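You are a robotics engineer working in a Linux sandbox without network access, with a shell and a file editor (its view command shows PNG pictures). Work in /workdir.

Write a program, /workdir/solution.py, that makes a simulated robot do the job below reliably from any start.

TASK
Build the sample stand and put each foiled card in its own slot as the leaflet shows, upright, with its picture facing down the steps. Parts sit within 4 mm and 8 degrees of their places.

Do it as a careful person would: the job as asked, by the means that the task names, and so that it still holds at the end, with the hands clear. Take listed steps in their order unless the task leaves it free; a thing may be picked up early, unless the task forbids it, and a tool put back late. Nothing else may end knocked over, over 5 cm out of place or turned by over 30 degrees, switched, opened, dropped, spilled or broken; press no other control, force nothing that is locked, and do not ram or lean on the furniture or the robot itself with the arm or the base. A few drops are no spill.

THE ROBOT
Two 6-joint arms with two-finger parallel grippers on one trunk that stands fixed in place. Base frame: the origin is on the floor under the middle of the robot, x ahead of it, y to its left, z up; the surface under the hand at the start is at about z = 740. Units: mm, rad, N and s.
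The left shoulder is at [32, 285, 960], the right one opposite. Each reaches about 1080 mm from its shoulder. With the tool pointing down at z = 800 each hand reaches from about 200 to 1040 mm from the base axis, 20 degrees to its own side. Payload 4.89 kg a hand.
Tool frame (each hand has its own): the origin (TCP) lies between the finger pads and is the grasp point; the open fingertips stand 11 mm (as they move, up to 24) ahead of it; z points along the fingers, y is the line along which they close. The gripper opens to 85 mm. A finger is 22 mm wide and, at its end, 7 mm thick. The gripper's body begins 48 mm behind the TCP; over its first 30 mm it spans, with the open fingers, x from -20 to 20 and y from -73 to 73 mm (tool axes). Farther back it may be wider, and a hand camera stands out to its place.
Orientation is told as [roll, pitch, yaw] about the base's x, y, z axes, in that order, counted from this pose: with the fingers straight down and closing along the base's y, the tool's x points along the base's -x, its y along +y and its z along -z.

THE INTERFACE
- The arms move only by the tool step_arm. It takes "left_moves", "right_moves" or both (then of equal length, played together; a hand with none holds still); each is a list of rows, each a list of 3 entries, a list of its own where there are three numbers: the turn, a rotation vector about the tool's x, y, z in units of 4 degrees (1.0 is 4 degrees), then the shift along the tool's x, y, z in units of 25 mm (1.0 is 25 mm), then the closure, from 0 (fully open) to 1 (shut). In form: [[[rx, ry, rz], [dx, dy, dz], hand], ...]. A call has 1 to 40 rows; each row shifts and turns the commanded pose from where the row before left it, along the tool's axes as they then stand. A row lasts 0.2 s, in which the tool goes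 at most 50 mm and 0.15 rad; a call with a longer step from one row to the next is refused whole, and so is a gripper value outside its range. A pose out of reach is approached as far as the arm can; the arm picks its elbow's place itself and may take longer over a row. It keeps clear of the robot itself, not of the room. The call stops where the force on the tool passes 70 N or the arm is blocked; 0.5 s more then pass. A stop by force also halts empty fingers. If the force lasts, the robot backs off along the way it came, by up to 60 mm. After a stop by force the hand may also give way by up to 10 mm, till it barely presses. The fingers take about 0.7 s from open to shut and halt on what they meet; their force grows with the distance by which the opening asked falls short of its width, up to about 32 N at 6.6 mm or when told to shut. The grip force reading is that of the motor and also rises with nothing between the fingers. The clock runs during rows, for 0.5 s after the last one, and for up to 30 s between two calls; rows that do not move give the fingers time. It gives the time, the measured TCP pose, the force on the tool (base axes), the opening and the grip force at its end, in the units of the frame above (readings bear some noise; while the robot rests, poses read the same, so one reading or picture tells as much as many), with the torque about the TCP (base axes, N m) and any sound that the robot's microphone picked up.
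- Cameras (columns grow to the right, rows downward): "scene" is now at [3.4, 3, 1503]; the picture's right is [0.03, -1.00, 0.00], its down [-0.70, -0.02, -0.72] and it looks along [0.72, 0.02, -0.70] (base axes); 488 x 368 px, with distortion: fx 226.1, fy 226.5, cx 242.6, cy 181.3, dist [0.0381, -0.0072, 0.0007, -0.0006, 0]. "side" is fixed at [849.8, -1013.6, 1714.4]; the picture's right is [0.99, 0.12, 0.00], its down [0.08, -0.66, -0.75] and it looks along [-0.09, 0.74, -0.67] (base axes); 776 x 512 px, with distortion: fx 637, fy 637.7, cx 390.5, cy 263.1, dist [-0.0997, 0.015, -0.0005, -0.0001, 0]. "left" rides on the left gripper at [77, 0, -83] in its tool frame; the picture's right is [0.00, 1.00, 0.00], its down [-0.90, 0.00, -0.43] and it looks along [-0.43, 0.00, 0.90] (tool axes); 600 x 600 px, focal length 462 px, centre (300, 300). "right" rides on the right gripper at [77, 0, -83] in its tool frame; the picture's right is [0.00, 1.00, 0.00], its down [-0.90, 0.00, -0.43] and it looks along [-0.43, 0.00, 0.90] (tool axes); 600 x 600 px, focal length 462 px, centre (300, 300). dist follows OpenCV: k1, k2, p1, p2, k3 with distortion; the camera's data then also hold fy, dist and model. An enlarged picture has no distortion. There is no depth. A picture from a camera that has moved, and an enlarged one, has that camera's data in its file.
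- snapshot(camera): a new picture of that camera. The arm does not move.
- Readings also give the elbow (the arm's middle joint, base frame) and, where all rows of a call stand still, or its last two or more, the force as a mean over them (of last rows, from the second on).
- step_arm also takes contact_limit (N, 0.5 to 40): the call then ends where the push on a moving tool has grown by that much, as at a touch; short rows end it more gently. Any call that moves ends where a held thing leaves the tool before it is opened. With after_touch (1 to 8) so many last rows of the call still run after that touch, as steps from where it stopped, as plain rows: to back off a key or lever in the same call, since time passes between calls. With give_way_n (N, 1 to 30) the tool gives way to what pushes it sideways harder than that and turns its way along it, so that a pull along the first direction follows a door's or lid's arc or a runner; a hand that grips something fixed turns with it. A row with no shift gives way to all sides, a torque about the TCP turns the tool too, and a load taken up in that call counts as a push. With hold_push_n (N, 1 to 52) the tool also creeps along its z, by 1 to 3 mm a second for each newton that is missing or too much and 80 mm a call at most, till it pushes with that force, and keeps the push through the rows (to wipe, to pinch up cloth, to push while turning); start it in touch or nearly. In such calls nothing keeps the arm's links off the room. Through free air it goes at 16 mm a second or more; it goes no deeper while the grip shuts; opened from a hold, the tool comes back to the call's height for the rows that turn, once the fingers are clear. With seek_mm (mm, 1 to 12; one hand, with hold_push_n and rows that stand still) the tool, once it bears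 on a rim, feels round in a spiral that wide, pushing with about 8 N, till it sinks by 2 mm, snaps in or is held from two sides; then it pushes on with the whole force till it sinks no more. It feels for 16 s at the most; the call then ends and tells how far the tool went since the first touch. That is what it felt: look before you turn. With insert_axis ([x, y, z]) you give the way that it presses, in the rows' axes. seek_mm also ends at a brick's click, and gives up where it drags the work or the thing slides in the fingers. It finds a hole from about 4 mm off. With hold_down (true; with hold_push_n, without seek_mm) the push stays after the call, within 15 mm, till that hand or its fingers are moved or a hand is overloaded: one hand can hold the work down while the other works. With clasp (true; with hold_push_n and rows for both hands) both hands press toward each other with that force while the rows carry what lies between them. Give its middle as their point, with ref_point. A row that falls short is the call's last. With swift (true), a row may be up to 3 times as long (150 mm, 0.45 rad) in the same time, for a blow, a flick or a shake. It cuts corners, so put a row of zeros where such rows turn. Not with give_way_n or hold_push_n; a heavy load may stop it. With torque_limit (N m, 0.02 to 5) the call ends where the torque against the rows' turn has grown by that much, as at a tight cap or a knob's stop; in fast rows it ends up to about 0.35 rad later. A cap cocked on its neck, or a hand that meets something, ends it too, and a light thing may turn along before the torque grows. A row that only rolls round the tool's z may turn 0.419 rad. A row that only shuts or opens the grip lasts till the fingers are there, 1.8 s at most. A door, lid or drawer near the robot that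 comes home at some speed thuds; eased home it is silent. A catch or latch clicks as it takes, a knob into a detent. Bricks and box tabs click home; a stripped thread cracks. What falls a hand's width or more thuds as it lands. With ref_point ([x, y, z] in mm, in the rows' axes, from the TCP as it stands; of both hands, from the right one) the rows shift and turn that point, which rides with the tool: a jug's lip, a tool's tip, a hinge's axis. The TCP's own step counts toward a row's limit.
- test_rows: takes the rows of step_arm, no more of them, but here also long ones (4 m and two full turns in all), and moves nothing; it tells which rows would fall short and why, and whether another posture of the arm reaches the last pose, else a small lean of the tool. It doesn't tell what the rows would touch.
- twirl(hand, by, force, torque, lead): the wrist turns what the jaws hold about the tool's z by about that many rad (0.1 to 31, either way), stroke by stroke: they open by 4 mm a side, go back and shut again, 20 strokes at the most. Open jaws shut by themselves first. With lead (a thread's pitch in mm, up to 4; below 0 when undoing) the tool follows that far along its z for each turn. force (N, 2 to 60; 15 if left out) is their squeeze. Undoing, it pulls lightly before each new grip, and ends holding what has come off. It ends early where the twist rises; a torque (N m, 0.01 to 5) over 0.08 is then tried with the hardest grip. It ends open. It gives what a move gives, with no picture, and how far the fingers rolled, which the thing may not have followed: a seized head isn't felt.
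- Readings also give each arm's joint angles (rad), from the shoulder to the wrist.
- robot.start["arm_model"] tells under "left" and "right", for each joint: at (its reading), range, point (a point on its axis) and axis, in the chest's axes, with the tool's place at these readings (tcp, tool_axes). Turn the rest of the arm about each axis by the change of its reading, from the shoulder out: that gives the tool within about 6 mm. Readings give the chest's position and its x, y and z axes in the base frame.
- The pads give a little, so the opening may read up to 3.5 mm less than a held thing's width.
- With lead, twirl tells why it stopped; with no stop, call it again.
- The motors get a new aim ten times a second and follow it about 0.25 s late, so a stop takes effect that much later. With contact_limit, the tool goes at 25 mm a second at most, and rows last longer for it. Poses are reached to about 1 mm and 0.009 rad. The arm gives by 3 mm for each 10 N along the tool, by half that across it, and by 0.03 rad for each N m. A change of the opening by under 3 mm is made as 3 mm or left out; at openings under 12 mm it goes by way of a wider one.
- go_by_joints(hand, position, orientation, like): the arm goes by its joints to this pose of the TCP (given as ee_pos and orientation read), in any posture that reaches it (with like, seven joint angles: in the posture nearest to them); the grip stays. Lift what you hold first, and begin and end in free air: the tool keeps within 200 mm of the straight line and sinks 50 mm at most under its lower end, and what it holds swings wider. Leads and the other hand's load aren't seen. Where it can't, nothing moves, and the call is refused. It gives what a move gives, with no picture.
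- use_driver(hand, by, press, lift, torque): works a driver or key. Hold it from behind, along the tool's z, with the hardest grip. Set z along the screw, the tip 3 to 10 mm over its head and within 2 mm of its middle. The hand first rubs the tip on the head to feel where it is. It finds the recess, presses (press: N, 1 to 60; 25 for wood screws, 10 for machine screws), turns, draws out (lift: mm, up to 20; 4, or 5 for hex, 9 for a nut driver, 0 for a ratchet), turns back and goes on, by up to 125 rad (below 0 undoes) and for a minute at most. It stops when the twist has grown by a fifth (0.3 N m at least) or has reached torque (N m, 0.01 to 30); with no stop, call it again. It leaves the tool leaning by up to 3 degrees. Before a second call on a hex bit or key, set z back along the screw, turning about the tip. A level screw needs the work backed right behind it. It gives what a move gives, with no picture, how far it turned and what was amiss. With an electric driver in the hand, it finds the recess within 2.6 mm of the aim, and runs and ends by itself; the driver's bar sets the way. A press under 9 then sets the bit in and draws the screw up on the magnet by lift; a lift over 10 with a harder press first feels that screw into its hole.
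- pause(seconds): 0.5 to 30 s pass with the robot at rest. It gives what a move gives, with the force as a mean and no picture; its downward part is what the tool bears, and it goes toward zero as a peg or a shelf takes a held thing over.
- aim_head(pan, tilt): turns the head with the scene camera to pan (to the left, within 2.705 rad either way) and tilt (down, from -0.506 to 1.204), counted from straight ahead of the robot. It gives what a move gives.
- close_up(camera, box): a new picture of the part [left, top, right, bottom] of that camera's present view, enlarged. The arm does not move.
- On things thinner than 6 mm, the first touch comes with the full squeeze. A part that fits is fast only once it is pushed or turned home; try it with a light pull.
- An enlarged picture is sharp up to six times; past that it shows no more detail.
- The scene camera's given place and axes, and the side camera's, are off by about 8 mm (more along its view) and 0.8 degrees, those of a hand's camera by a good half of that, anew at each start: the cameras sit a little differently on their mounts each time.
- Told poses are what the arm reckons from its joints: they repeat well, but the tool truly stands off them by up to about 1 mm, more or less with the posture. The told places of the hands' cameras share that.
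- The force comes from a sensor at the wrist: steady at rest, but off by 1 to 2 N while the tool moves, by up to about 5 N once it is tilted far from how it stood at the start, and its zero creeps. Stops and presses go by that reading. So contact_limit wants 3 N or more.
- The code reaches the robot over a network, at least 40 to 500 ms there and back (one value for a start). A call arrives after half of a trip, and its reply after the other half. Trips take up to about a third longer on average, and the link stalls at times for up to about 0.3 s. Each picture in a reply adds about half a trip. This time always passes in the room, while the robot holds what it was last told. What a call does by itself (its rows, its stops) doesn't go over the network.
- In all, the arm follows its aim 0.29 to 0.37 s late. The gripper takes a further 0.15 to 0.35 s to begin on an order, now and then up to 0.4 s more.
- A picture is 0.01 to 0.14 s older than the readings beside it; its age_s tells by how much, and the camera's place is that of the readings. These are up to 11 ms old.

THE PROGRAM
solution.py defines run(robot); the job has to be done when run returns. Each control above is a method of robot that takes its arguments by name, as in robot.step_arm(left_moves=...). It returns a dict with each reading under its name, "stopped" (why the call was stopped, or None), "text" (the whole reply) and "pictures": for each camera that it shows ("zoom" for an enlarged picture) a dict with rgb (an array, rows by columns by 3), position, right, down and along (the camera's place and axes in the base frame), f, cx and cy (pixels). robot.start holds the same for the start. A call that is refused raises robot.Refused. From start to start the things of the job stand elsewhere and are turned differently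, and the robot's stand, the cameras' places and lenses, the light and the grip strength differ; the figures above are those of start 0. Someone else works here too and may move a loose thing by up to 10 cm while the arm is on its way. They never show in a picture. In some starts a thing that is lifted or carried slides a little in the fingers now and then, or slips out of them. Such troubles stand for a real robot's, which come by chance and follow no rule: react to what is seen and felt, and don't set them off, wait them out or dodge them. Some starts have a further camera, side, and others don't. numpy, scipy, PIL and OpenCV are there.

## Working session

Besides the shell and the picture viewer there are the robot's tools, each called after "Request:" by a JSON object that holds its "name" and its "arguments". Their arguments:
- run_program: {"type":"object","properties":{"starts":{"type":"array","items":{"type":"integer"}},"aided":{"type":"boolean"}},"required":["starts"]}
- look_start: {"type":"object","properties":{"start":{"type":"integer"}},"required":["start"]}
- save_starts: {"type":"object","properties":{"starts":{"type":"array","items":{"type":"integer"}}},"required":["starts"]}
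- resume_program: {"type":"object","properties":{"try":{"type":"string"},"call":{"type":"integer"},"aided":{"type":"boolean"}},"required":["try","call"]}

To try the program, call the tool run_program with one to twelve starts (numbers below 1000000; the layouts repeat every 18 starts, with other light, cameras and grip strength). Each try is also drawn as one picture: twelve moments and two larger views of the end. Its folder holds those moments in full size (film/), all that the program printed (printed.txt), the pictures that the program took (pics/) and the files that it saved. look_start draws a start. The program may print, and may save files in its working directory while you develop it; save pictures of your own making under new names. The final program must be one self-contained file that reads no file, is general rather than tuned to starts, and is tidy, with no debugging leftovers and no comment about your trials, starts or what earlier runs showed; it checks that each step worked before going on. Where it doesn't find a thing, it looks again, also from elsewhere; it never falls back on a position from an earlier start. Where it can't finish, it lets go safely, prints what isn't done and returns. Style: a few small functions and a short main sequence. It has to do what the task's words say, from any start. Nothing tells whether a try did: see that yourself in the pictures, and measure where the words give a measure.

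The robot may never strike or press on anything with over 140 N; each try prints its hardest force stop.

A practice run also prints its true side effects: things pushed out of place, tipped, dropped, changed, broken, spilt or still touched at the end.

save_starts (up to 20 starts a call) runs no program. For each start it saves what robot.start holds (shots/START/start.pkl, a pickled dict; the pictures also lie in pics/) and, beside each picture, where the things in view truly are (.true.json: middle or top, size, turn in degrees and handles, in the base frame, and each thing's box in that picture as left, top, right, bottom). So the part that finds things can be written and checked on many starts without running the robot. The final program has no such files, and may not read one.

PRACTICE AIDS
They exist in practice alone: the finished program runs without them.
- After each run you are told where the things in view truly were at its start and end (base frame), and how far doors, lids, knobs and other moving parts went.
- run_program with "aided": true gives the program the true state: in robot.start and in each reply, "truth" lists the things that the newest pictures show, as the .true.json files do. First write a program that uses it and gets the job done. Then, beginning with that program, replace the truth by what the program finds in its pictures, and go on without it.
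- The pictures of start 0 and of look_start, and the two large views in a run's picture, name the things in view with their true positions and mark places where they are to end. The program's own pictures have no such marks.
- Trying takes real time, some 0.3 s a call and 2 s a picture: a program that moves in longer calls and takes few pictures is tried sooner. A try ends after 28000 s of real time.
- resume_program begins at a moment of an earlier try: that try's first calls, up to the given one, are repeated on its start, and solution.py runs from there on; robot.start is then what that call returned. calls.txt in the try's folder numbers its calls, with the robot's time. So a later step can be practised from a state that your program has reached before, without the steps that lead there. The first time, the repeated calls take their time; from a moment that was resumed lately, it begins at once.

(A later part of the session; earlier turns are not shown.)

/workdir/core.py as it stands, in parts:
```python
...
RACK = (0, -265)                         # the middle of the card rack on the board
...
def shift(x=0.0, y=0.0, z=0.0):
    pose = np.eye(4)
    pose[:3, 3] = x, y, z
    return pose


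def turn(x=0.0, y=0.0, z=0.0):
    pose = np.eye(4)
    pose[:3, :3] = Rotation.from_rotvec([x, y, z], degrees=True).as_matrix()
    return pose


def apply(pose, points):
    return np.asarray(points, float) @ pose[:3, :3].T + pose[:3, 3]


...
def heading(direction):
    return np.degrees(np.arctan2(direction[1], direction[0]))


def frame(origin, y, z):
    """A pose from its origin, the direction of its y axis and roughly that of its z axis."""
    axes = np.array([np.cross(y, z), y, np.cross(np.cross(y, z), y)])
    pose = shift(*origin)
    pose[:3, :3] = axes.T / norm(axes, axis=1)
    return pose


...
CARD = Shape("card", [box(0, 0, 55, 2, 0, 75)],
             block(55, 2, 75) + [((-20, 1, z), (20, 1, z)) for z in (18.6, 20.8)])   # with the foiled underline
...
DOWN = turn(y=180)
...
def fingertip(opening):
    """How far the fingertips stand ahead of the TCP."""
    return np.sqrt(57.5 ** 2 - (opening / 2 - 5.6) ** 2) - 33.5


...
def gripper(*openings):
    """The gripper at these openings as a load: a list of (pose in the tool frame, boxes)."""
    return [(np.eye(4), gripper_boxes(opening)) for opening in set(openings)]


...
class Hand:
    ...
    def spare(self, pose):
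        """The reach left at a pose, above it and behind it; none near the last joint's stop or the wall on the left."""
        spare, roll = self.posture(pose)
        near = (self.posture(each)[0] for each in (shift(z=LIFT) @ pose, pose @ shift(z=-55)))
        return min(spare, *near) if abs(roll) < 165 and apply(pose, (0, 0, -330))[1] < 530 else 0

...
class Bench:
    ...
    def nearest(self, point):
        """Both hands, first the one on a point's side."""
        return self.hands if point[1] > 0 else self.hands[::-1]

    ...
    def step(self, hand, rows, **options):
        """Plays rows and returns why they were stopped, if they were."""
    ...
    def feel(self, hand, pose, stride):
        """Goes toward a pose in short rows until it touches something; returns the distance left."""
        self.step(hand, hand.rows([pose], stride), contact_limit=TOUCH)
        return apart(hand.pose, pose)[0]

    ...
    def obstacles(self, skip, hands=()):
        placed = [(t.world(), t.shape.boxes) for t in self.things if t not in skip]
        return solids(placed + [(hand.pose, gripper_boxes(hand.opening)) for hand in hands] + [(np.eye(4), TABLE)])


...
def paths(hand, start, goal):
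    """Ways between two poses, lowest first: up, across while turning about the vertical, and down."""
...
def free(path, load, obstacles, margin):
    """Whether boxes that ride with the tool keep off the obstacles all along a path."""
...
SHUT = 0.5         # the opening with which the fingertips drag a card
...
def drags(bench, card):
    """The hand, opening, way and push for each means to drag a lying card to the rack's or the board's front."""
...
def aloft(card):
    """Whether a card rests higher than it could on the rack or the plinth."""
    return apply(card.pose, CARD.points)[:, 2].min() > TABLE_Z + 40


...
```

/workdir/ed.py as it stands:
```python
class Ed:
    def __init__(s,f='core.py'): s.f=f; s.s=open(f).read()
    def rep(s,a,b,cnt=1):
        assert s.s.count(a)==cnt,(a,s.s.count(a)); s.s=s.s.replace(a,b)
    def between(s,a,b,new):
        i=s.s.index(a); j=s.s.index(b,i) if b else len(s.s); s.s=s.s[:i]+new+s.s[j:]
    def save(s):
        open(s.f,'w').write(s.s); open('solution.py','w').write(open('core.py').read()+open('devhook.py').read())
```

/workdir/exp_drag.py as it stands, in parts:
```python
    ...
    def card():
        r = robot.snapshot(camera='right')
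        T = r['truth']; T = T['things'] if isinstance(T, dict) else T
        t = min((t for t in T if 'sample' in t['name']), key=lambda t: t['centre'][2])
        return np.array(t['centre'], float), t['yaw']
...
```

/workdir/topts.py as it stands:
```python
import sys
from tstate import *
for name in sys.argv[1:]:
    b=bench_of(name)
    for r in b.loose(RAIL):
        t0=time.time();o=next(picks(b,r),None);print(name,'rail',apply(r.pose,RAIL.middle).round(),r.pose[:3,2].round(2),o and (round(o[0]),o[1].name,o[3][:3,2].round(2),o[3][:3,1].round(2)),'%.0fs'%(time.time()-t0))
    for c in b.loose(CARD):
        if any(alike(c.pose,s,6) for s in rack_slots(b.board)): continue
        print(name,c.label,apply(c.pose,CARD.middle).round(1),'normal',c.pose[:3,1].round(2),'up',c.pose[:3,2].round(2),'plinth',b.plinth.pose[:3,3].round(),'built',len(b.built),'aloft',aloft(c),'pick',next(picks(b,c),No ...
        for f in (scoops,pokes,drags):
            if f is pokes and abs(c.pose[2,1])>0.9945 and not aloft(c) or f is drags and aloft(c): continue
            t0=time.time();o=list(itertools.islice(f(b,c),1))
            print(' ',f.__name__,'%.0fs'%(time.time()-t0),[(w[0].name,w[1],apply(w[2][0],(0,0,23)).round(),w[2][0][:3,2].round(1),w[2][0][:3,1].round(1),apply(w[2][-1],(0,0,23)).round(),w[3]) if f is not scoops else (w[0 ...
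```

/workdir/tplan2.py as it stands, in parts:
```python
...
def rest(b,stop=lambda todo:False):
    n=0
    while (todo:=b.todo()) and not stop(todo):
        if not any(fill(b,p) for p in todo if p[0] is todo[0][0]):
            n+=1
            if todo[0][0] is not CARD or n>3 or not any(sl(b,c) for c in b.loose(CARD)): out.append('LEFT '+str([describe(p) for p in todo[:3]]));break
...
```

```bash
cd /workdir && grep -n -B100 -A3 "cheek does not go" runs/051_start5001/printed.txt | grep -v SURVEY | cut -c1-200
```

```text
46-PLAN cheek None [719.97 254.87 753.35] right tool z [ 0.38  0.   -0.92] x [-0.92  0.   -0.38] tips [10.  0. 28.] dir [ 0.38  0.   -0.92] spare 37
47-   #27 search(1 views) cheek 1.00 d=-0.82 0.43 -0.69 -0.01 -0.08 0.14
48-   #29 feel went [ 23.7  -0.1 -58.8] left 0.76 F [2.5, 0.2, 0.8] T [-0.03, 0.38, -0.02] 
49-   #30 grip 0 -> 12.0  38.8 N  F [2.4, -0.2, 0.6]
50-   #34 fit(2 views) plinth 0.87 d=-0.60 -0.04 0.38 -0.01 0.10 -0.04 | cam 0.00 d=0.01 0.04 -0.04 -0.00 -0.00 -0.00
51-   #34 search(2 views) cheek* 0.56 d=-0.00 -0.00 -29.59 -0.00 -0.00 0.00
52-   #34 fit(2 views) cheek* 0.64 d=-0.00 -0.07 -0.14 -0.22 -0.00 -0.03 | plinth 0.90 d=-0.18 0.15 0.27 0.02 0.06 0.03 | cam 0.00 d=-0.04 -0.05 0.01 0.00 -0.02 -0.01
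53-   #36 feel went [  0.1  -0.6 -12.7] left 0.92 F [1.7, 0.7, -1.1] T [-0.11, 0.21, -0.05] 
54-   #38 fit(3 views) plinth 0.94 d=-0.14 0.03 0.26 -0.07 -0.00 -0.01 | cam 0.00 d=0.02 0.02 -0.05 0.00 -0.01 -0.01
55-   #38 fit(3 views) cheek* 0.66 d=-0.00 -0.06 0.02 -0.17 -0.00 -0.09 | plinth 0.93 d=-0.05 0.09 0.08 0.04 0.02 0.03 | cam 0.00 d=0.00 -0.01 -0.06 0.00 -0.03 -0.02
56-   #39 feel went [-0.5  0.8 -2.8] left 0.96 F [2.3, -0.1, -0.6] T [-0.01, 0.32, -0.03] miss -0.29 | 0.25 -0.22
57-   #40 feel went [ 0.  0. -1.] left 1.00 F [2.5, 0.0, -0.3] T [-0.02, 0.37, -0.03] miss -0.29 | 0.25 -0.22
58-   #41 feel went [ 0.   0.1 -3.2] left 0.22 F [1.7, 0.6, -0.5] T [-0.09, 0.26, -0.06] miss -0.29 | 0.35 -0.12
59-   #42 feel went [ 0.4 -0.2 -4.4] left 0.45 F [2.4, 0.7, 1.3] T [-0.03, 0.27, -0.01] miss -0.05 | 0.15 -0.32
60-   #43 STOP stopped in row 7 (right hand): touch
61-   #43 feel went [ 0.1  0.1 -3.5] left 4.55 F [2.3, 0.4, 0.5] T [-0.06, 0.28, -0.03] miss 0.21 | 0.25 -0.22
62-   #45 STOP stopped in row 4 (right hand): touch
63-   #45 feel went [-0.1  0.2  0.1] left 3.86 F [2.0, 0.0, 0.7] T [-0.08, 0.21, -0.02] miss -0.02 | 0.11 0.48
64-   #49 fit(2 views) plinth 0.92 d=0.06 -0.21 -0.31 0.08 0.04 0.03 | cam 0.00 d=0.02 -0.03 0.02 -0.00 -0.00 -0.01
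65-   #49 search(2 views) cheek* 0.47 d=-0.00 -0.00 -27.58 0.00 0.00 -0.00
66-   #49 fit(2 views) cheek* 0.58 d=-0.00 -0.02 0.01 -0.11 0.00 -0.02 | plinth 0.90 d=0.09 0.12 -0.17 0.08 -0.04 0.06 | cam 0.00 d=-0.13 0.04 0.04 -0.00 -0.02 0.00
67-   #51 feel went [  0.2  -0.7 -12.5] left 1.08 F [1.8, -0.1, -1.4] T [-0.01, 0.21, -0.01] miss 0.96 | -0.32 -0.67
68-   #53 fit(3 views) plinth 0.93 d=-0.02 -0.22 0.08 -0.07 -0.00 -0.04 | cam 0.00 d=0.02 0.01 -0.03 -0.00 0.01 -0.01
69-   #53 fit(3 views) cheek* 0.58 d=-0.00 0.01 -0.06 -0.18 0.00 -0.01 | plinth 0.91 d=-0.00 0.11 0.00 0.06 -0.01 0.05 | cam 0.00 d=-0.09 0.02 -0.03 0.00 -0.03 -0.00
70-   #54 feel went [-1.6  1.6 -3.1] left 0.85 F [2.0, 0.4, -0.9] T [-0.06, 0.26, -0.03] miss -0.94 | 0.21 0.63
71-   #55 feel went [ 1.1 -1.3 -1.8] left 0.37 F [2.0, 0.7, 0.3] T [0.03, 0.16, 0.02] miss 0.46 | -0.21 0.33
72-   #56 feel went [-0.2  0.1 -2.4] left 0.46 F [1.3, 0.5, -0.5] T [0.05, 0.22, 0.04] miss -0.52 | -0.06 0.53
73-   #57 feel went [ 0.3  0.1 -4.9] left 0.60 F [1.4, 0.5, -1.0] T [-0.07, 0.18, -0.02] miss -0.14 | -0.01 0.53
74-   #58 STOP stopped in row 6 (right hand): touch
75-   #58 feel went [-0.4  0.2 -1.2] left 6.30 F [1.7, 0.1, 0.1] T [-0.02, 0.23, -0.02] miss -0.54 | 0.19 0.73
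76-   #60 STOP stopped in row 4 (right hand): touch
77-   #60 feel went [0.2 0.  0. ] left 5.79 F [2.4, 0.1, 0.5] T [-0.04, 0.24, -0.02] miss 0.16 | 0.43 1.40
78-   #64 fit(2 views) plinth 0.90 d=0.05 0.28 0.10 0.00 0.01 -0.02 | cam 0.00 d=0.01 -0.00 -0.02 -0.00 -0.01 -0.00
79-   #64 search(2 views) cheek* 0.54 d=-0.00 0.00 -27.38 -0.00 0.00 -0.00
80-   #64 fit(2 views) cheek* 0.62 d=-0.00 0.04 -0.05 -0.09 0.00 -0.09 | plinth 0.91 d=0.01 0.20 -0.02 0.08 -0.01 0.06 | cam 0.00 d=-0.13 0.03 0.02 -0.00 -0.01 -0.01
81-   #66 feel went [  0.5   1.  -15.5] left 1.07 F [1.6, 0.0, -0.9] T [-0.02, 0.21, -0.01] miss 0.33 | 0.96 0.67
82-   #68 fit(3 views) plinth 0.91 d=-0.09 -0.26 0.07 -0.02 0.03 0.01 | cam 0.00 d=0.00 -0.01 0.00 -0.00 -0.00 -0.01
83-   #68 fit(3 views) cheek* 0.64 d=-0.00 -0.02 -0.12 -0.01 0.00 -0.02 | plinth 0.85 d=0.03 0.04 -0.02 0.00 -0.00 -0.01 | cam 0.00 d=-0.05 0.00 -0.02 -0.00 -0.03 -0.00
84-   #69 feel went [0.  0.1 0.2] left 1.20 F [1.5, 0.0, -0.9] T [-0.01, 0.21, -0.01] miss 0.25 | 0.28 -0.17
85-   #70 feel went [ 0.  -0.1 -3.2] left 0.22 F [1.8, -0.4, -0.4] T [0.04, 0.27, 0.0] miss 0.25 | 0.18 -0.27
86-   #71 feel went [ 0.1  0.  -2.3] left 0.32 F [1.6, 0.1, -0.3] T [-0.02, 0.22, -0.01] miss 0.35 | 0.18 -0.27
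87-   #72 feel went [-0.7  0.  -4.5] left 0.71 F [2.5, -0.5, -0.5] T [0.02, 0.34, 0.01] miss -0.35 | 0.18 -0.27
88-   #73 STOP stopped in row 6 (right hand): touch
89-   #73 feel went [ 0.3  0.  -2. ] left 6.15 F [2.7, -0.1, 0.2] T [-0.01, 0.36, 0.02] miss -0.21 | 0.23 -0.17
90-   #75 STOP stopped in row 4 (right hand): touch
91-   #75 feel went [0.2 0.1 0. ] left 5.45 F [2.3, -0.6, 0.3] T [-0.05, 0.15, -0.03] miss 0.68 | 0.94 0.24
92-   #79 fit(2 views) plinth 0.91 d=-0.07 -0.40 -0.30 -0.15 0.03 -0.16 | cam 0.00 d=0.02 -0.04 0.03 -0.01 0.00 -0.00
93-   #79 search(2 views) cheek* 0.37 d=-0.00 -0.00 -26.84 0.00 0.00 0.00
94-   #79 fit(2 views) cheek* 0.37 d=-0.00 -0.13 -1.91 -0.09 0.00 0.06 | plinth 0.90 d=0.05 0.25 -0.16 0.12 -0.04 0.13 | cam 0.00 d=-0.14 0.04 0.04 -0.01 -0.03 -0.00
95-   #81 feel went [ -0.5   0.2 -13.8] left 0.47 F [1.7, 0.0, -0.5] T [0.0, 0.26, 0.0] miss -0.45 | -0.86 -0.68
96-   #83 fit(3 views) plinth 0.91 d=0.03 -0.22 0.15 -0.15 -0.01 -0.14 | cam 0.00 d=0.01 0.02 -0.03 -0.01 0.01 -0.00
97-   #83 fit(3 views) cheek* 0.45 d=-0.00 -0.03 -0.05 -0.23 0.00 0.08 | plinth 0.77 d=0.01 0.05 -0.01 0.01 -0.00 0.01 | cam 0.00 d=-0.11 0.04 -0.02 -0.00 -0.06 0.01
98-   #84 feel went [ 0.1 -2.1 -2.2] left 0.24 F [1.5, 0.6, -0.3] T [-0.08, 0.23, -0.04] miss 0.10 | -0.03 -0.33
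99-   #85 feel went [ 0.1  1.2 -2.1] left 0.24 F [2.2, 0.3, -0.8] T [-0.05, 0.29, -0.03] miss 0.04 | 0.44 -0.01
100-   #86 feel went [ 0.  -0.8 -1.2] left 0.82 F [2.7, 1.6, 1.1] T [0.04, 0.23, 0.03] miss 0.44 | 0.50 0.53
101-   #87 feel went [-0.1  0.  -5. ] left 0.34 F [1.9, 2.2, -0.2] T [0.25, 0.21, 0.04] miss 0.03 | 0.85 0.63
102-   #88 STOP stopped in row 9 (right hand): touch
103-   #88 feel went [-0.1  0.4 -4. ] left 4.35 F [2.1, 0.6, 0.2] T [0.09, 0.21, 0.01] miss -0.16 | 0.87 0.67
104-   #90 STOP stopped in row 5 (right hand): touch
105-   #90 feel went [-0.1  0.5 -0.1] left 3.86 F [2.6, -0.1, 0.1] T [0.03, 0.24, 0.0] miss 0.08 | 0.86 -0.05
106-   #94 fit(2 views) plinth 0.94 d=0.03 -0.16 0.04 0.01 0.01 0.00 | cam 0.00 d=0.03 -0.00 -0.02 -0.01 0.01 -0.01
107-   #94 search(2 views) cheek* 0.40 d=0.00 -0.00 -28.41 0.00 0.00 0.00
108-   #94 fit(2 views) cheek* 0.47 d=-0.00 -0.11 0.47 0.08 0.00 0.03 | plinth 0.81 d=-0.08 0.18 0.03 0.15 -0.00 0.15 | cam 0.00 d=-0.17 0.05 0.01 -0.00 -0.03 0.01
109-   #96 feel went [  0.1   1.2 -12.7] left 0.79 F [1.7, 0.6, -0.2] T [-0.07, 0.24, -0.06] miss 0.06 | 0.56 0.55
110-   #98 fit(3 views) plinth 0.88 d=0.04 -0.18 0.03 -0.12 0.00 -0.12 | cam 0.00 d=0.02 0.00 -0.03 -0.01 0.01 -0.00
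111-   #98 fit(3 views) cheek* 0.44 d=-0.00 -0.06 0.06 0.07 0.00 -0.03 | plinth 0.92 d=-0.02 0.12 -0.00 0.05 -0.01 0.06 | cam 0.00 d=-0.09 0.03 -0.02 -0.00 -0.03 -0.00
112-   #99 feel went [ 1.3 -0.2 -3.4] left 0.54 F [2.5, 0.2, -1.1] T [-0.03, 0.31, -0.02] miss 0.41 | -0.07 -0.36
113-   #100 feel went [-1.   1.2 -0.1] left 0.92 F [2.0, -0.1, -0.7] T [0.0, 0.26, -0.01] miss 0.12 | 0.32 0.20
114-   #101 feel went [ 0.  -1.3 -3.5] left 0.58 F [1.7, 0.3, -0.4] T [-0.05, 0.25, -0.03] miss 0.12 | -0.24 -0.39
115-   #102 feel went [ 0.3  0.2 -4.7] left 0.37 F [1.6, 0.2, -0.7] T [-0.02, 0.21, -0.03] miss 0.42 | -0.04 -0.19
116-   #103 STOP stopped in row 8 (right hand): touch
117-   #103 feel went [-0.5  0.3 -3.1] left 4.86 F [2.6, -0.1, 0.5] T [0.01, 0.23, -0.02] miss -0.00 | 0.20 0.17
118-   #105 STOP stopped in row 5 (right hand): touch
119-   #105 feel went [0.  0.2 0.1] left 4.54 F [2.4, -0.5, 0.2] T [0.04, 0.22, 0.03] miss 0.08 | 0.91 1.18
120-   #109 fit(2 views) plinth 0.90 d=0.09 0.02 -0.03 -0.11 0.02 -0.08 | cam 0.00 d=0.02 -0.01 0.00 -0.01 -0.00 -0.01
121-   #109 search(2 views) cheek* 0.39 d=-0.00 -0.00 -25.11 -0.00 0.00 0.00
122-   #109 fit(2 views) cheek* 0.53 d=-0.00 -0.05 -0.19 -0.23 0.00 0.09 | plinth 0.90 d=-0.01 0.18 -0.03 0.08 -0.01 0.08 | cam 0.00 d=-0.14 0.03 0.04 -0.00 -0.02 -0.00
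123-   #111 feel went [  0.5   0.1 -14.7] left 0.67 F [1.7, 0.2, -0.7] T [-0.03, 0.21, -0.03] miss -0.41 | -0.03 0.22
124-   #113 fit(3 views) plinth 0.91 d=0.00 -0.05 0.02 -0.05 0.00 -0.05 | cam 0.00 d=0.01 0.00 -0.02 -0.01 -0.00 -0.01
125-   #113 fit(3 views) cheek* 0.56 d=-0.00 0.06 -0.02 -0.25 0.00 0.06 | plinth 0.92 d=-0.02 0.16 0.00 0.08 -0.01 0.08 | cam 0.00 d=-0.12 0.04 -0.02 0.00 -0.03 -0.00
126-   #114 feel went [-1.   1.1 -0.9] left 0.14 F [1.8, -0.5, -0.3] T [0.06, 0.26, 0.01] miss -0.08 | -0.12 0.41
127-   #115 feel went [ 0.1 -1.2 -2.6] left 0.46 F [2.1, 0.3, -0.6] T [0.02, 0.3, 0.02] miss 0.17 | -0.62 0.06
128-   #116 feel went [ 0.1  1.6 -2. ] left 0.61 F [1.6, -0.4, -0.6] T [0.04, 0.22, 0.01] miss 0.12 | 0.82 0.28
129-   #117 feel went [-0.4 -0.2 -4.8] left 0.47 F [1.5, -0.8, 0.9] T [0.04, 0.22, 0.03] miss -0.13 | 0.57 -0.01
130-   #118 STOP stopped in row 5 (right hand): touch
131-   #118 feel went [-0.7 -0.2 -1. ] left 7.17 F [1.7, -0.5, 0.0] T [0.03, 0.2, 0.01] miss -0.60 | 0.30 -0.15
132-   #120 STOP stopped in row 5 (right hand): touch
133-   #120 feel went [ 0.5 -0.4  0.2] left 6.27 F [1.7, -0.8, 0.7] T [-0.06, 0.15, 0.08] miss 1.28 | 1.32 0.31
134:Setback: the cheek does not go into its place.
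135-   #125 search(2 views) cheek* 0.28 d=0.00 -0.00 -29.18 0.00 0.00 -0.00
136-   #125 search(2 views) cheek* 0.36 d=0.00 0.14 -29.24 0.60 0.00 -0.48
137-   #126 feel went [ -1.3   0.8 -22.2] left 0.41 F [2.2, -0.3, 0.0] T [0.03, 0.33, 0.01] miss -0.33 | -0.16 -0.23
```

```bash
cd /workdir && sed -n 135,175p runs/051_start5001/printed.txt | cut -c1-200; cat show.py | head -30
```

```text
   #125 search(2 views) cheek* 0.28 d=0.00 -0.00 -29.18 0.00 0.00 -0.00
   #125 search(2 views) cheek* 0.36 d=0.00 0.14 -29.24 0.60 0.00 -0.48
   #126 feel went [ -1.3   0.8 -22.2] left 0.41 F [2.2, -0.3, 0.0] T [0.03, 0.33, 0.01] miss -0.33 | -0.16 -0.23
   #127 feel went [ 0.4  1.7 -3.5] left 1.05 F [2.2, -0.7, -0.6] T [0.08, 0.28, 0.03] miss -0.09 | 0.78 0.92
   #128 feel went [ 1.  -1.  -4.2] left 0.20 F [2.2, 0.0, -0.8] T [-0.01, 0.3, -0.02] miss 0.26 | -0.18 0.00
   #129 STOP stopped in row 15 (right hand): touch
   #129 feel went [ 0.2 -0.3 -8.7] left 15.30 F [1.3, 0.0, -0.1] T [0.0, 0.2, 0.0] miss 0.29 | -0.42 -0.51
   #130 grip 21 -> 20.8  0.0 N  F [1.7, 0.1, 0.0]
   #136 fit(2 views) plinth 0.94 d=0.08 -0.12 -0.35 -0.05 -0.03 -0.12 | cam 0.00 d=-0.00 0.03 -0.24 -0.02 -0.01 -0.00
   #159 fit(13 views) card 0.91 d=0.34 0.53 0.53 0.02 -0.05 0.07 | 0.91 0.83 0.78 0.88 0.85 0.78 0.89 0.83 0.83 0.90 0.92 0.97 0.94 0.95
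   #159 fit(13 views) 
AGAIN card ('cream', 'flower') [ 752.3  -382.83  790.66] normal [-1.  0.  0.] up [0. 0. 1.]
AGAIN card ('blue', 'star') [ 852.11 -296.88  789.69] normal [-1.   -0.    0.01] up [ 0.01 -0.    1.  ]
AGAIN card ('cream', 'wreath') [ 902.03 -296.91  789.54] normal [-1.   -0.   -0.03] up [-0.03 -0.    1.  ]
AGAIN card ('black', 'flower') [ 751.87 -296.9   790.44] normal [-1.    0.    0.01] up [0.01 0.   1.  ]
AGAIN card ('cream', 'star') [ 853.03 -382.97  788.81] normal [-1.    0.01  0.  ] up [ 0. -0.  1.]
AGAIN card ('blue', 'wreath') [ 802.11 -296.89  789.84] normal [-1.   -0.    0.01] up [0.01 0.   1.  ]
AGAIN card ('black', 'wreath') [ 701.78 -296.97  790.78] normal [-1.   -0.    0.01] up [0.01 0.   1.  ]
AGAIN card ('black', 'star') [ 802.31 -382.79  789.66] normal [-1.    0.    0.01] up [ 0.01 -0.    1.  ]
AGAIN card ('blue', 'flower') [ 702.7  -382.88  789.81] normal [-1.    0.01  0.  ] up [0. 0. 1.]
AGAIN rail None [802.42  79.47 762.02] normal [-0.   -1.    0.02] up [-0.    0.02  1.  ]
AGAIN rail None [802.7  134.49 761.65] normal [-0. -1.  0.] up [-0.  0.  1.]
AGAIN rail None [802.88 189.77 761.26] normal [-0.   -1.   -0.01] up [ 0.   -0.01  1.  ]
AGAIN cheek None [713.18 254.91 798.87] normal [0. 1. 0.] up [-0. -0.  1.]
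AGAIN cheek None [886.26 254.56 799.  ] normal [0. 1. 0.] up [-0. -0.  1.]
AGAIN lacking [] built 0
PLAN cheek None [713.21 255.06 752.37] right tool z [ 0.38  0.   -0.92] x [-0.92  0.   -0.38] tips [10.  0. 28.] dir [ 0.38  0.   -0.92] spare 41
   #161 search(1 views) cheek 0.93 d=-0.49 0.08 -0.01 -0.03 -0.01 0.11
   #163 feel went [ 24.2  -0.3 -59. ] left 0.63 F [2.0, -0.2, 0.5] T [0.02, 0.27, 0.01] 
   #164 grip 0 -> 12.0  38.6 N  F [1.9, -0.1, 0.5]
   #168 fit(2 views) plinth 0.95 d=-0.32 -0.11 0.23 -0.04 0.07 -0.04 | cam 0.00 d=0.02 0.01 -0.02 -0.02 0.01 -0.01
   #168 search(2 views) cheek* 0.84 d=0.00 0.00 0.06 -0.00 -0.00 -0.00
   #168 fit(2 views) cheek* 0.88 d=0.00 0.04 -0.02 -0.03 -0.00 -0.05 | plinth 0.96 d=-0.08 0.01 0.08 -0.01 0.02 0.01 | cam 0.00 d=0.06 0.00 -0.02 -0.00 -0.00 -0.00
   #170 feel went [  0.3   0.1 -14.7] left 0.48 F [1.9, -0.5, -0.3] T [0.06, 0.29, 0.01] miss 94.65 | -455.46 -455.64
   #172 fit(3 views) plinth 0.86 d=-0.16 0.12 0.29 -0.04 0.01 -0.01 | cam 0.00 d=0.00 -0.00 0.00 -0.01 0.01 -0.00
   #172 fit(3 views) cheek* 0.89 d=0.00 -0.05 -0.01 -0.13 -0.00 0.01 | plinth 0.86 d=-0.08 0.04 0.09 0.00 0.01 0.01 | cam 0.00 d=0.01 -0.02 0.00 -0.00 -0.01 -0.00
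   #173 feel went [-1.1 -0.1 -2.5] left 0.52 F [1.9, -0.7, -0.4] T [0.07, 0.27, 0.03] miss -0.35 | 0.16 -0.35
   #174 feel went [ 0.1 -0.1 -1.1] left 0.17 F [2.0, -0.3, -0.5] T [0.04, 0.28, 0.01] miss -0.25 | 0.06 -0.45
   #175 feel went [ 0.4  1.2 -2. ] left 0.45 F [1.9, -0.4, -0.4] T [0.06, 0.28, 0.01] miss 0.04 | 0.36 -0.22
   #176 feel went [ 0.2  0.1 -4.2] left 0.80 F [3.3, -0.4, 0.9] T [0.05, 0.32, 0.01] miss 0.14 | 0.49 -0.05
   #177 STOP stopped in row 4 (right hand): touch
"""show.py RUN n n n : raw pictures of these calls"""
import sys
from replay import *
log=load(sys.argv[1]);ids=list(map(int,sys.argv[2:]))
if not ids: ids=[i for i,l in enumerate(log) if i and 'pictures' in l[2] and l[2]['pictures']]
ims=[list(dec(log[i][2])['pictures'].values())[0]['rgb'] for i in ids]
c=min(len(ims),4 if len(ims)>6 else 3 if len(ims)>4 else 2)
montage(ims,'pics/m.png',c,{1:1000,2:900,3:660,4:500}[c],ids)
```

```bash
cd /workdir && cat mkstate.py resumehook.py twin.py tstate.py; sed -n 365,375p runs/051_start5011/calls.txt | cut -c1-150
```

```text
"""mkstate.py RUN N [exp file]: solution.py that resumes with the bench state after call N"""
import sys,base64,io,contextlib
from replay import *
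def state(run,N):
    d=glob.glob(f'runs/{run}*')[0]
    G=module(open(d+'/solution.py').read());log=load(run)
    off=G['_pick_state'](log[0][2])['N'] if '_STATES' in G else 0
    rb=Replay(log,N-off);G['_cur'][0]=rb;B=[]
    init=G['Bench'].__init__
    def grab(s,r): init(s,r);B.append(s)
    G['Bench'].__init__=grab
    with contextlib.redirect_stdout(io.StringIO()):
        try:G['_run'](rb)
        except End:pass
    b=B[0];assert len(rb.log)-1==N-off,len(rb.log)
    T=lambda t:dict(shape=t.shape.name,pose=t.pose,holder=t.holder.name if t.holder else None,pivot=t.pivot,label=t.label,origin=t.origin,grasped=t.grasped)
    st=rb.start;sc={k:v for k,v in st['pictures']['scene'].items() if k!='rgb'};sc['shape']=st['pictures']['scene']['rgb'].shape
    return dict(N=N,t=[l[2]['t'] for l in rb.log if 't' in l[2]][-1],at=np.r_[b.left.pose[:3,3],b.right.pose[:3,3]],things=[T(t) for t in b.things],built={(p[0].name,*p[1:]):b.things.index(t) for p,t in b.built.items()},head=b.head,
        mounts=[h.mount.pose for h in b.hands],closures=[h.closure for h in b.hands],scene=sc,start={k:st[k] for k in('arm_model','chest position')})
def cached(run,N):
    import os
    f=f'states/{run}_{N}.pkl';os.makedirs('states',exist_ok=True)
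    if not os.path.exists(f): pickle.dump(state(run,int(N)),open(f,'wb'))
    return pickle.load(open(f,'rb'))
if __name__=='__main__':
    S=[cached(*a.split(':')) for a in sys.argv[1:] if ':' in a]
    for s in S: print(s['N'],'t',s['t'],'built',len(s['built']),'held',[t['shape'] for t in s['things'] if t['holder']])
    src=open('core.py').read()+open('devhook.py').read()+'\n_STATES = _pickle.loads(%r)\n'%pickle.dumps(S)+open('resumehook.py').read()
    for a in sys.argv[1:]:
        if a.endswith('.py'): src+=open(a).read()
    open('solution.py','w').write(src)
_init = Bench.__init__
def _pick_state(start):
    return min(_STATES, key=lambda s: norm(s['at'] - np.r_[start['left_ee_pos'], start['right_ee_pos']]) + 0.1 * abs(s['t'] - start['t']))
def _resume(self, robot):
    _STATE = _pick_state(robot.start); print('RESUMED', _STATE['N'], _STATE['t'], robot.start['t'])
    sc = dict(_STATE['scene']); sc['rgb'] = np.zeros(sc.pop('shape'), np.uint8)
    robot.start = {**robot.start, **_STATE['start'], 'pictures': {'scene': sc}}
    _init(self, robot)
    shapes = {s.name: s for s in (BOARD, PLINTH, CHEEK, RAIL, CARD)}
    for d in _STATE['things']:
        t = Thing(shapes[d['shape']], d['pose'], getattr(self, d['holder']) if d['holder'] else None)
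        t.pivot, t.label, t.origin, t.grasped = d['pivot'] if d['pivot'].ndim == 2 else np.eye(4), d['label'], d['origin'], d['grasped']
        self.things.append(t)
    self.board, self.plinth = self.things[:2]
    self.built = {(shapes[p[0]], *p[1:]): self.things[i] for p, i in _STATE['built'].items()}
    self.head, self.surveyed = _STATE['head'], True
    for h, m, c in zip(self.hands, _STATE['mounts'], _STATE['closures']): h.mount.pose, h.closure = m, c
    h = max(self.hands, key=lambda h: apart(h.pose, h.home)[0])
    self.focus = h.pose[:2, 3] if apart(h.pose, h.home)[0] > 30 else apply(self.board.pose, (0, -265, 0))[:2]
Bench.__init__ = _resume
class _Budget(Exception): pass
_step0 = Bench.step
def _step(self, *a, **k):
    if len(_cur[0].log) > _BUDGET: raise _Budget
    return _step0(self, *a, **k)
Bench.step = _step; _BUDGET = 200
"""twin.py RUN [N..]: replays a run's own program, printing the marks of every twin of each card seated or looked at again; caches states"""
import sys,io,contextlib
from replay import *
run=sys.argv[1];Ns=set(map(int,sys.argv[2:]))
d=glob.glob(f'runs/{run}*')[0]
G=module(open(d+'/solution.py').read());rb=Replay(load(run));G['_cur'][0]=rb;B=[]
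init=G['Bench'].__init__
def grab(s,r): init(s,r);B.append(s)
G['Bench'].__init__=grab
out=sys.stdout;m0=G['marks'];keep={}
def marks(views,part,things):
    v=m0(views,part,things);who=sys._getframe(1).f_code.co_name
    if who=='seat_part' and part.shape is G['CARD']:
        print(len(rb.log)-1,'SEAT',part.label,['%.2f'%m0(views,t,things) for t in G['twins'](part)],file=out,flush=True)
    return v
G['marks']=marks
t0=G['turn_to_marks']
def ttm(views,part,things):
    if sys._getframe(1).f_code.co_name=='look_again' and part.shape is G['CARD']:
        print(len(rb.log)-1,'AGAIN',part.label,G['apply'](part.pose,part.shape.middle),'n',part.pose[:3,1],'up',part.pose[:3,2],['%.2f'%m0(views,t,things) for t in G['twins'](part)],file=out,flush=True)
    t0(views,part,things)
G['turn_to_marks']=ttm
def dump(N):
    b=B[0]
    T=lambda t:dict(shape=t.shape.name,pose=t.pose,holder=t.holder.name if t.holder else None,pivot=t.pivot,label=t.label,origin=t.origin,grasped=t.grasped)
    st=rb.start;sc={k:v for k,v in st['pictures']['scene'].items() if k!='rgb'};sc['shape']=st['pictures']['scene']['rgb'].shape
    pickle.dump(dict(N=N,t=[l[2]['t'] for l in rb.log if 't' in l[2]][-1],at=np.r_[b.left.pose[:3,3],b.right.pose[:3,3]],things=[T(t) for t in b.things],built={(p[0].name,*p[1:]):b.things.index(t) for p,t in b.built.items()},head=b.head,
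        mounts=[h.mount.pose for h in b.hands],closures=[h.closure for h in b.hands],scene=sc,start={k:st[k] for k in('arm_model','chest position')}),open(f'states/{run}_{N}.pkl','wb'))
la=G['look_again']
def look_again(bench):
    N=len(rb.log)-1;dump(N);la(bench);print('STATE before',N,'after',len(rb.log)-1,file=out,flush=True);dump(len(rb.log)-1)
G['look_again']=look_again
with contextlib.redirect_stdout(io.StringIO()):
    try:G['_run'](rb)
    except (End,Exception) as e:print(repr(e),file=out)
print('done')
"""plans the rest of the job from cached states, without the robot"""
import tplan2 as T
from tplan2 import *
def bench_of(name):
    S=pickle.load(open(f'states/{name}.pkl','rb'))
    class R: start={**S['start'],**{h+k:v for h,s in(('left',1),('right',-1)) for k,v in(('_ee_pos',[560,430*s,1030]),('_orientation',[0,0,0]),('_gripper_width',85))}}
    b=Bench(R)
    for d in S['things']:
        t=Thing(SH[d['shape']],d['pose']);t.label=d['label'];b.things.append(t)
    b.board,b.plinth=b.things[:2];b.built={(SH[p[0]],*p[1:]):b.things[i] for p,i in S['built'].items()};b.surveyed=True
    return b
if __name__=='__main__':
  for name in sys.argv[1:]:
    b=bench_of(name);out.clear();t0=time.time()
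    try:
      rest(b)
    except Trouble as t: out.append('TROUBLE '+str(t))
    print(name,' '.join(out),'%.0fs'%(time.time()-t0),flush=True)
365 715.7 s step_arm
366 715.8 s snapshot
367 720.0 s step_arm
368 720.1 s close_up
369 720.4 s close_up
370 754.6 s step_arm
371 758.6 s step_arm
372 761.1 s step_arm
373 766.3 s step_arm
374 767.7 s step_arm
375 769.7 s step_arm
```

```bash
cd /workdir && python3 - <<'EOF'
from ed import Ed
e=Ed()
e.between('def drags(bench, card):','def aloft(card):','''def drags(bench, card):
    """The hand, opening, way and push for each means to drag a lying card to the rack's or the board's front."""
    others, board, middle = bench.obstacles([card]), bench.board.pose, apply(card.pose, CARD.middle)
    _, y, z = apply(inv(board), middle)
    front, lanes, lying = -152, (y, y - 50, y + 50), card.pose
    now = shift(*middle) @ turn(z=heading(card.pose[:2, 2]))
    spots = [now[:3, :2] @ spot for spot in ((0, 0), (25, 0), (-25, 0), (0, 16), (0, -16))]
    on_rack = [spot for spot in spots if (abs(apply(inv(board), middle + spot)[:2] - RACK) < (128, 83)).all()]
    if on_rack:   # pressed there it lies flat, and pressed at the back its front edge passes the slots
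        now, z, spots = shift(z=25 - z) @ now, 25, sorted(on_rack, key=lambda spot: -spot[0])
        front, lanes, lying = -117, (-265, -300, -230), now @ frame((-37.5, 0, 0), (0, 0, 1), (1, 0, 0))
    for spot, yaw, lane, hand in itertools.product(spots, (0, 90, -90), lanes, bench.nearest(middle)):
        start = shift(*now[:3, 3] + spot) @ shift(z=fingertip(SHUT) + 2) @ turn(z=yaw) @ DOWN
        goal = shift(*apply(board, (front + max(0, -spot[0]), lane, z)) - now[:3, 3]) @ start
        load = gripper(SHUT) + [(inv(start) @ shift(z=2) @ lying, CARD.boxes)]
        if abs(lane) < 335 and min(hand.spare(start), hand.spare(goal)) > 10:
            for path in itertools.islice(paths(hand, start, goal), 3):
                if free(path, load, others, 0):
                    yield hand, SHUT, path, FIRM if abs(lying[2, 1]) > 0.99 else 4


''')
e.rep('''SCOOP_PITCH = 25 ''','''FIRM = 16          # how hard (N) they press on a flat one
SCOOP_PITCH = 25 ''')
e.rep('''def slide(bench, card):''','''def wipe(bench, hand, path, push):
    """Leads the fingertips slowly along a path, pressing down, until they are held up or slip off a flat card."""
    press, lowest = {"hold_push_n": push} if push else {}, hand.pose[2, 3] - 1.5 if push == FIRM else 0
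    rows = hand.rows(path, 2 if push else 5)
    bench.step(hand, hand.rest(4), **press)
    for first in range(0, len(rows), 10):
        if bench.step(hand, rows[first:first + 10], contact_limit=6 + 0.6 * push, **press) or hand.pose[2, 3] < lowest:
            break


def slide(bench, card):''')
e.rep('''    press = {"hold_push_n": push} if bench.feel(hand, path[0] @ shift(z=10), 1) > 1.5 and push else {}
    path = [shift(*hand.pose[:3, 3] - path[0][:3, 3]) @ pose for pose in path]
    bench.step(hand, hand.rows([hand.pose] * 4 + path, 6), contact_limit=6 + 1.5 * push, **press)
''','''    touched = bench.feel(hand, path[0] @ shift(z=10), 1) > 1.5
    path = [shift(*hand.pose[:3, 3] - path[0][:3, 3]) @ pose for pose in path]
    wipe(bench, hand, path, push * touched)
''')
e.rep('''    def rows(self, poses, stride):''','''    def rest(self, count):
        """step_arm rows in which the tool stands still."""
        return [[[0, 0, 0], [0, 0, 0], self.closure]] * count

    def rows(self, poses, stride):''')
e.rep("hand.rows(poses, stride) + [[[0, 0, 0], [0, 0, 0], hand.closure]])","hand.rows(poses, stride) + hand.rest(1))")
e.rep('''        self.step(hand, [[[0, 0, 0], [0, 0, 0], hand.closure]] * 3, hold_push_n=8, seek_mm=1.5,
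                  insert_axis=(-hand.pose[2, :3]).tolist())''','''        self.step(hand, hand.rest(3), hold_push_n=8, seek_mm=1.5, insert_axis=(-hand.pose[2, :3]).tolist())''')
e.rep("self.step(hand, [[[0, 0, 0], [0, 0, 0], hand.closure]] * 2)","self.step(hand, hand.rest(2))")
e.save()
EOF
sed -n '/^def slide/,/^def glance/p' core.py; time python3 mkstate.py 051_start5011:369; python3 topts.py 051_start5011_369
```

```text
def slide(bench, card):
    """Slides a card toward where it lies flat and can be scooped up; tells whether there was a way."""
    tilt, middle = np.degrees(np.arccos(abs(card.pose[2, 1]))), apply(card.pose, CARD.middle)
    ways = itertools.chain(pokes(bench, card) if (tilt < 80 if aloft(card) else 6 < tilt < 87) else (),
                           drags(bench, card) if tilt < 45 and not aloft(card) else ())
    in_vain = sum(norm(middle - earlier) < 8 for earlier in bench.slides)
    ways = list(itertools.islice(ways, 1 + 12 * in_vain))   # another way for a card that did not budge
    if not ways or in_vain > 3 or len(bench.slides) > 24:
        return False
    hand, opening, path, push = ways[-1]
    bench.slides.append(middle)
    park(bench, bench.other(hand))
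    travel(bench, hand, path[0] @ shift(z=-65), opening)
    bench.feel(hand, path[0] @ shift(z=-6), 4)
    touched = bench.feel(hand, path[0] @ shift(z=10), 1) > 1.5
    path = [shift(*hand.pose[:3, 3] - path[0][:3, 3]) @ pose for pose in path]
    wipe(bench, hand, path, push * touched)
    card.pose = hand.pose @ inv(path[0]) @ card.pose
    bench.focus = card.pose[:2, 3]
    bench.step(hand, hand.rows([hand.pose @ shift(z=-12)], 4))
    bench.move(hand, hand.drawn_in(hand.pose @ shift(z=-55), 5), stride=12)
    look_again(bench)
    return True


def glance(bench, hand, part):
369 t 720.0 built 13 held []
051_start5011_369 ('cream', 'star') [ 812.4 -239.2  766. ] normal [-0.02  0.   -1.  ] up [-1.   -0.04  0.02] plinth [812. -45. 752.] built 13 aloft False pick False
  scoops 0s []
  drags 0s [('right', 0.5, array([ 837., -238.,  767.]), array([ 0.,  0., -1.]), array([0., 1., 0.]), array([ 711., -289.,  767.]), 16)]
real	2m21.649s
user	2m35.312s
sys	0m2.340s
```

Request:
{"name": "resume_program", "arguments": {"try": "051_start5011", "call": 367}}

```text
start 5011: the program ran to its end; ended at 1254 s after 200 calls; force stops 0; side effects: none; picture: runs/052_start5011/film.png
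truly, at the start (base frame, mm): stepped cheek middle [720.0, 305.0, 798.0], turned -90.0 degrees; stepped cheek middle [886.0, 305.0, 798.0], turned -90.0 degrees; card rail middle [803.0, 240.0, 761.0], turned 0.0 degrees; flower sample middle [753.0, -333.0, 789.0], turned -90.0 degrees; star sample middle [853.0, -247.0, 789.0], turned -90.0 degrees; wreath sample middle [703.0, -247.0, 789.0], turned -90.0 degrees; card rail middle [728.0, 185.0, 761.0], turned -11.0 degrees; star sample middle [803.0, -333.0, 789.0], turned -90.0 degrees; wreath sample middle [903.0, -247.0, 789.0], turned -90.0 degrees; flower sample middle [703.0, -333.0, 789.0], turned -90.0 degrees; card rail middle [803.0, 130.0, 761.0], turned 0.0 degrees; wreath sample middle [803.0, -247.0, 789.0], turned -90.0 degrees; flower sample middle [753.0, -247.0, 789.0], turned -90.0 degrees; star sample middle [853.0, -333.0, 789.0], turned -90.0 degrees; stand plinth middle [813.0, -45.0, 761.0], turned -90.0 degrees; work board middle [803.0, -25.0, 752.0], turned -90.0 degrees
truly, at the end (base frame, mm): stepped cheek middle [813.0, -150.0, 806.0], turned -90.0 degrees; stepped cheek middle [813.0, 59.0, 806.0], turned -90.0 degrees; card rail middle [857.0, -45.0, 851.0], turned -90.0 degrees; flower sample middle [769.0, 18.0, 833.0], turned -90.0 degrees; star sample middle [769.0, -46.0, 833.0], turned -90.0 degrees; wreath sample middle [769.0, -110.0, 833.0], turned -90.0 degrees; card rail middle [769.0, -46.0, 799.0], turned 90.0 degrees; star sample middle [810.0, 18.0, 859.0], turned -90.0 degrees; wreath sample middle [813.0, -46.0, 859.0], turned -90.0 degrees; flower sample middle [813.0, -109.0, 859.0], turned -90.0 degrees; card rail middle [813.0, -45.0, 825.0], turned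 90.0 degrees; wreath sample middle [859.0, 18.0, 885.0], turned -90.0 degrees; flower sample middle [857.0, -45.0, 885.0], turned -90.0 degrees; star sample middle [777.0, -312.0, 765.0], turned -93.0 degrees; stand plinth middle [812.0, -45.0, 761.0], turned -90.0 degrees; work board middle [802.0, -25.0, 752.0], turned -90.0 degrees
ile "solution.py", line 785, in park
    travel(bench, hand, hand.home)
    ~~~~~~^^^^^^^^^^^^^^^^^^^^^^^^
  File "solution.py", line 779, in travel
    bench.move(hand, *path)
    ~~~~~~~~~~^^^^^^^^^^^^^
  File "solution.py", line 692, in move
    stopped = self.step(hand, hand.rows(poses, stride) + hand.rest(1))
  File "solution.py", line 1693, in _step
    if len(_cur[0].log) > _BUDGET: raise _Budget
                                   ^^^^^^^^^^^^^
<run_path>._Budget




                                                                                                                                                                                                                                                                                                                                                                                                                                                                                                                                                                                                                                                                                                                                                                                                                                                                                                                                                                                                                                                                                                                                                                                                                                                                                                                                                                                                                                                                                                                                                                                                                                               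                                                                                                                                                                                                                                                                                                                                                                                                                                 
cpu 103.4 calls 201
```

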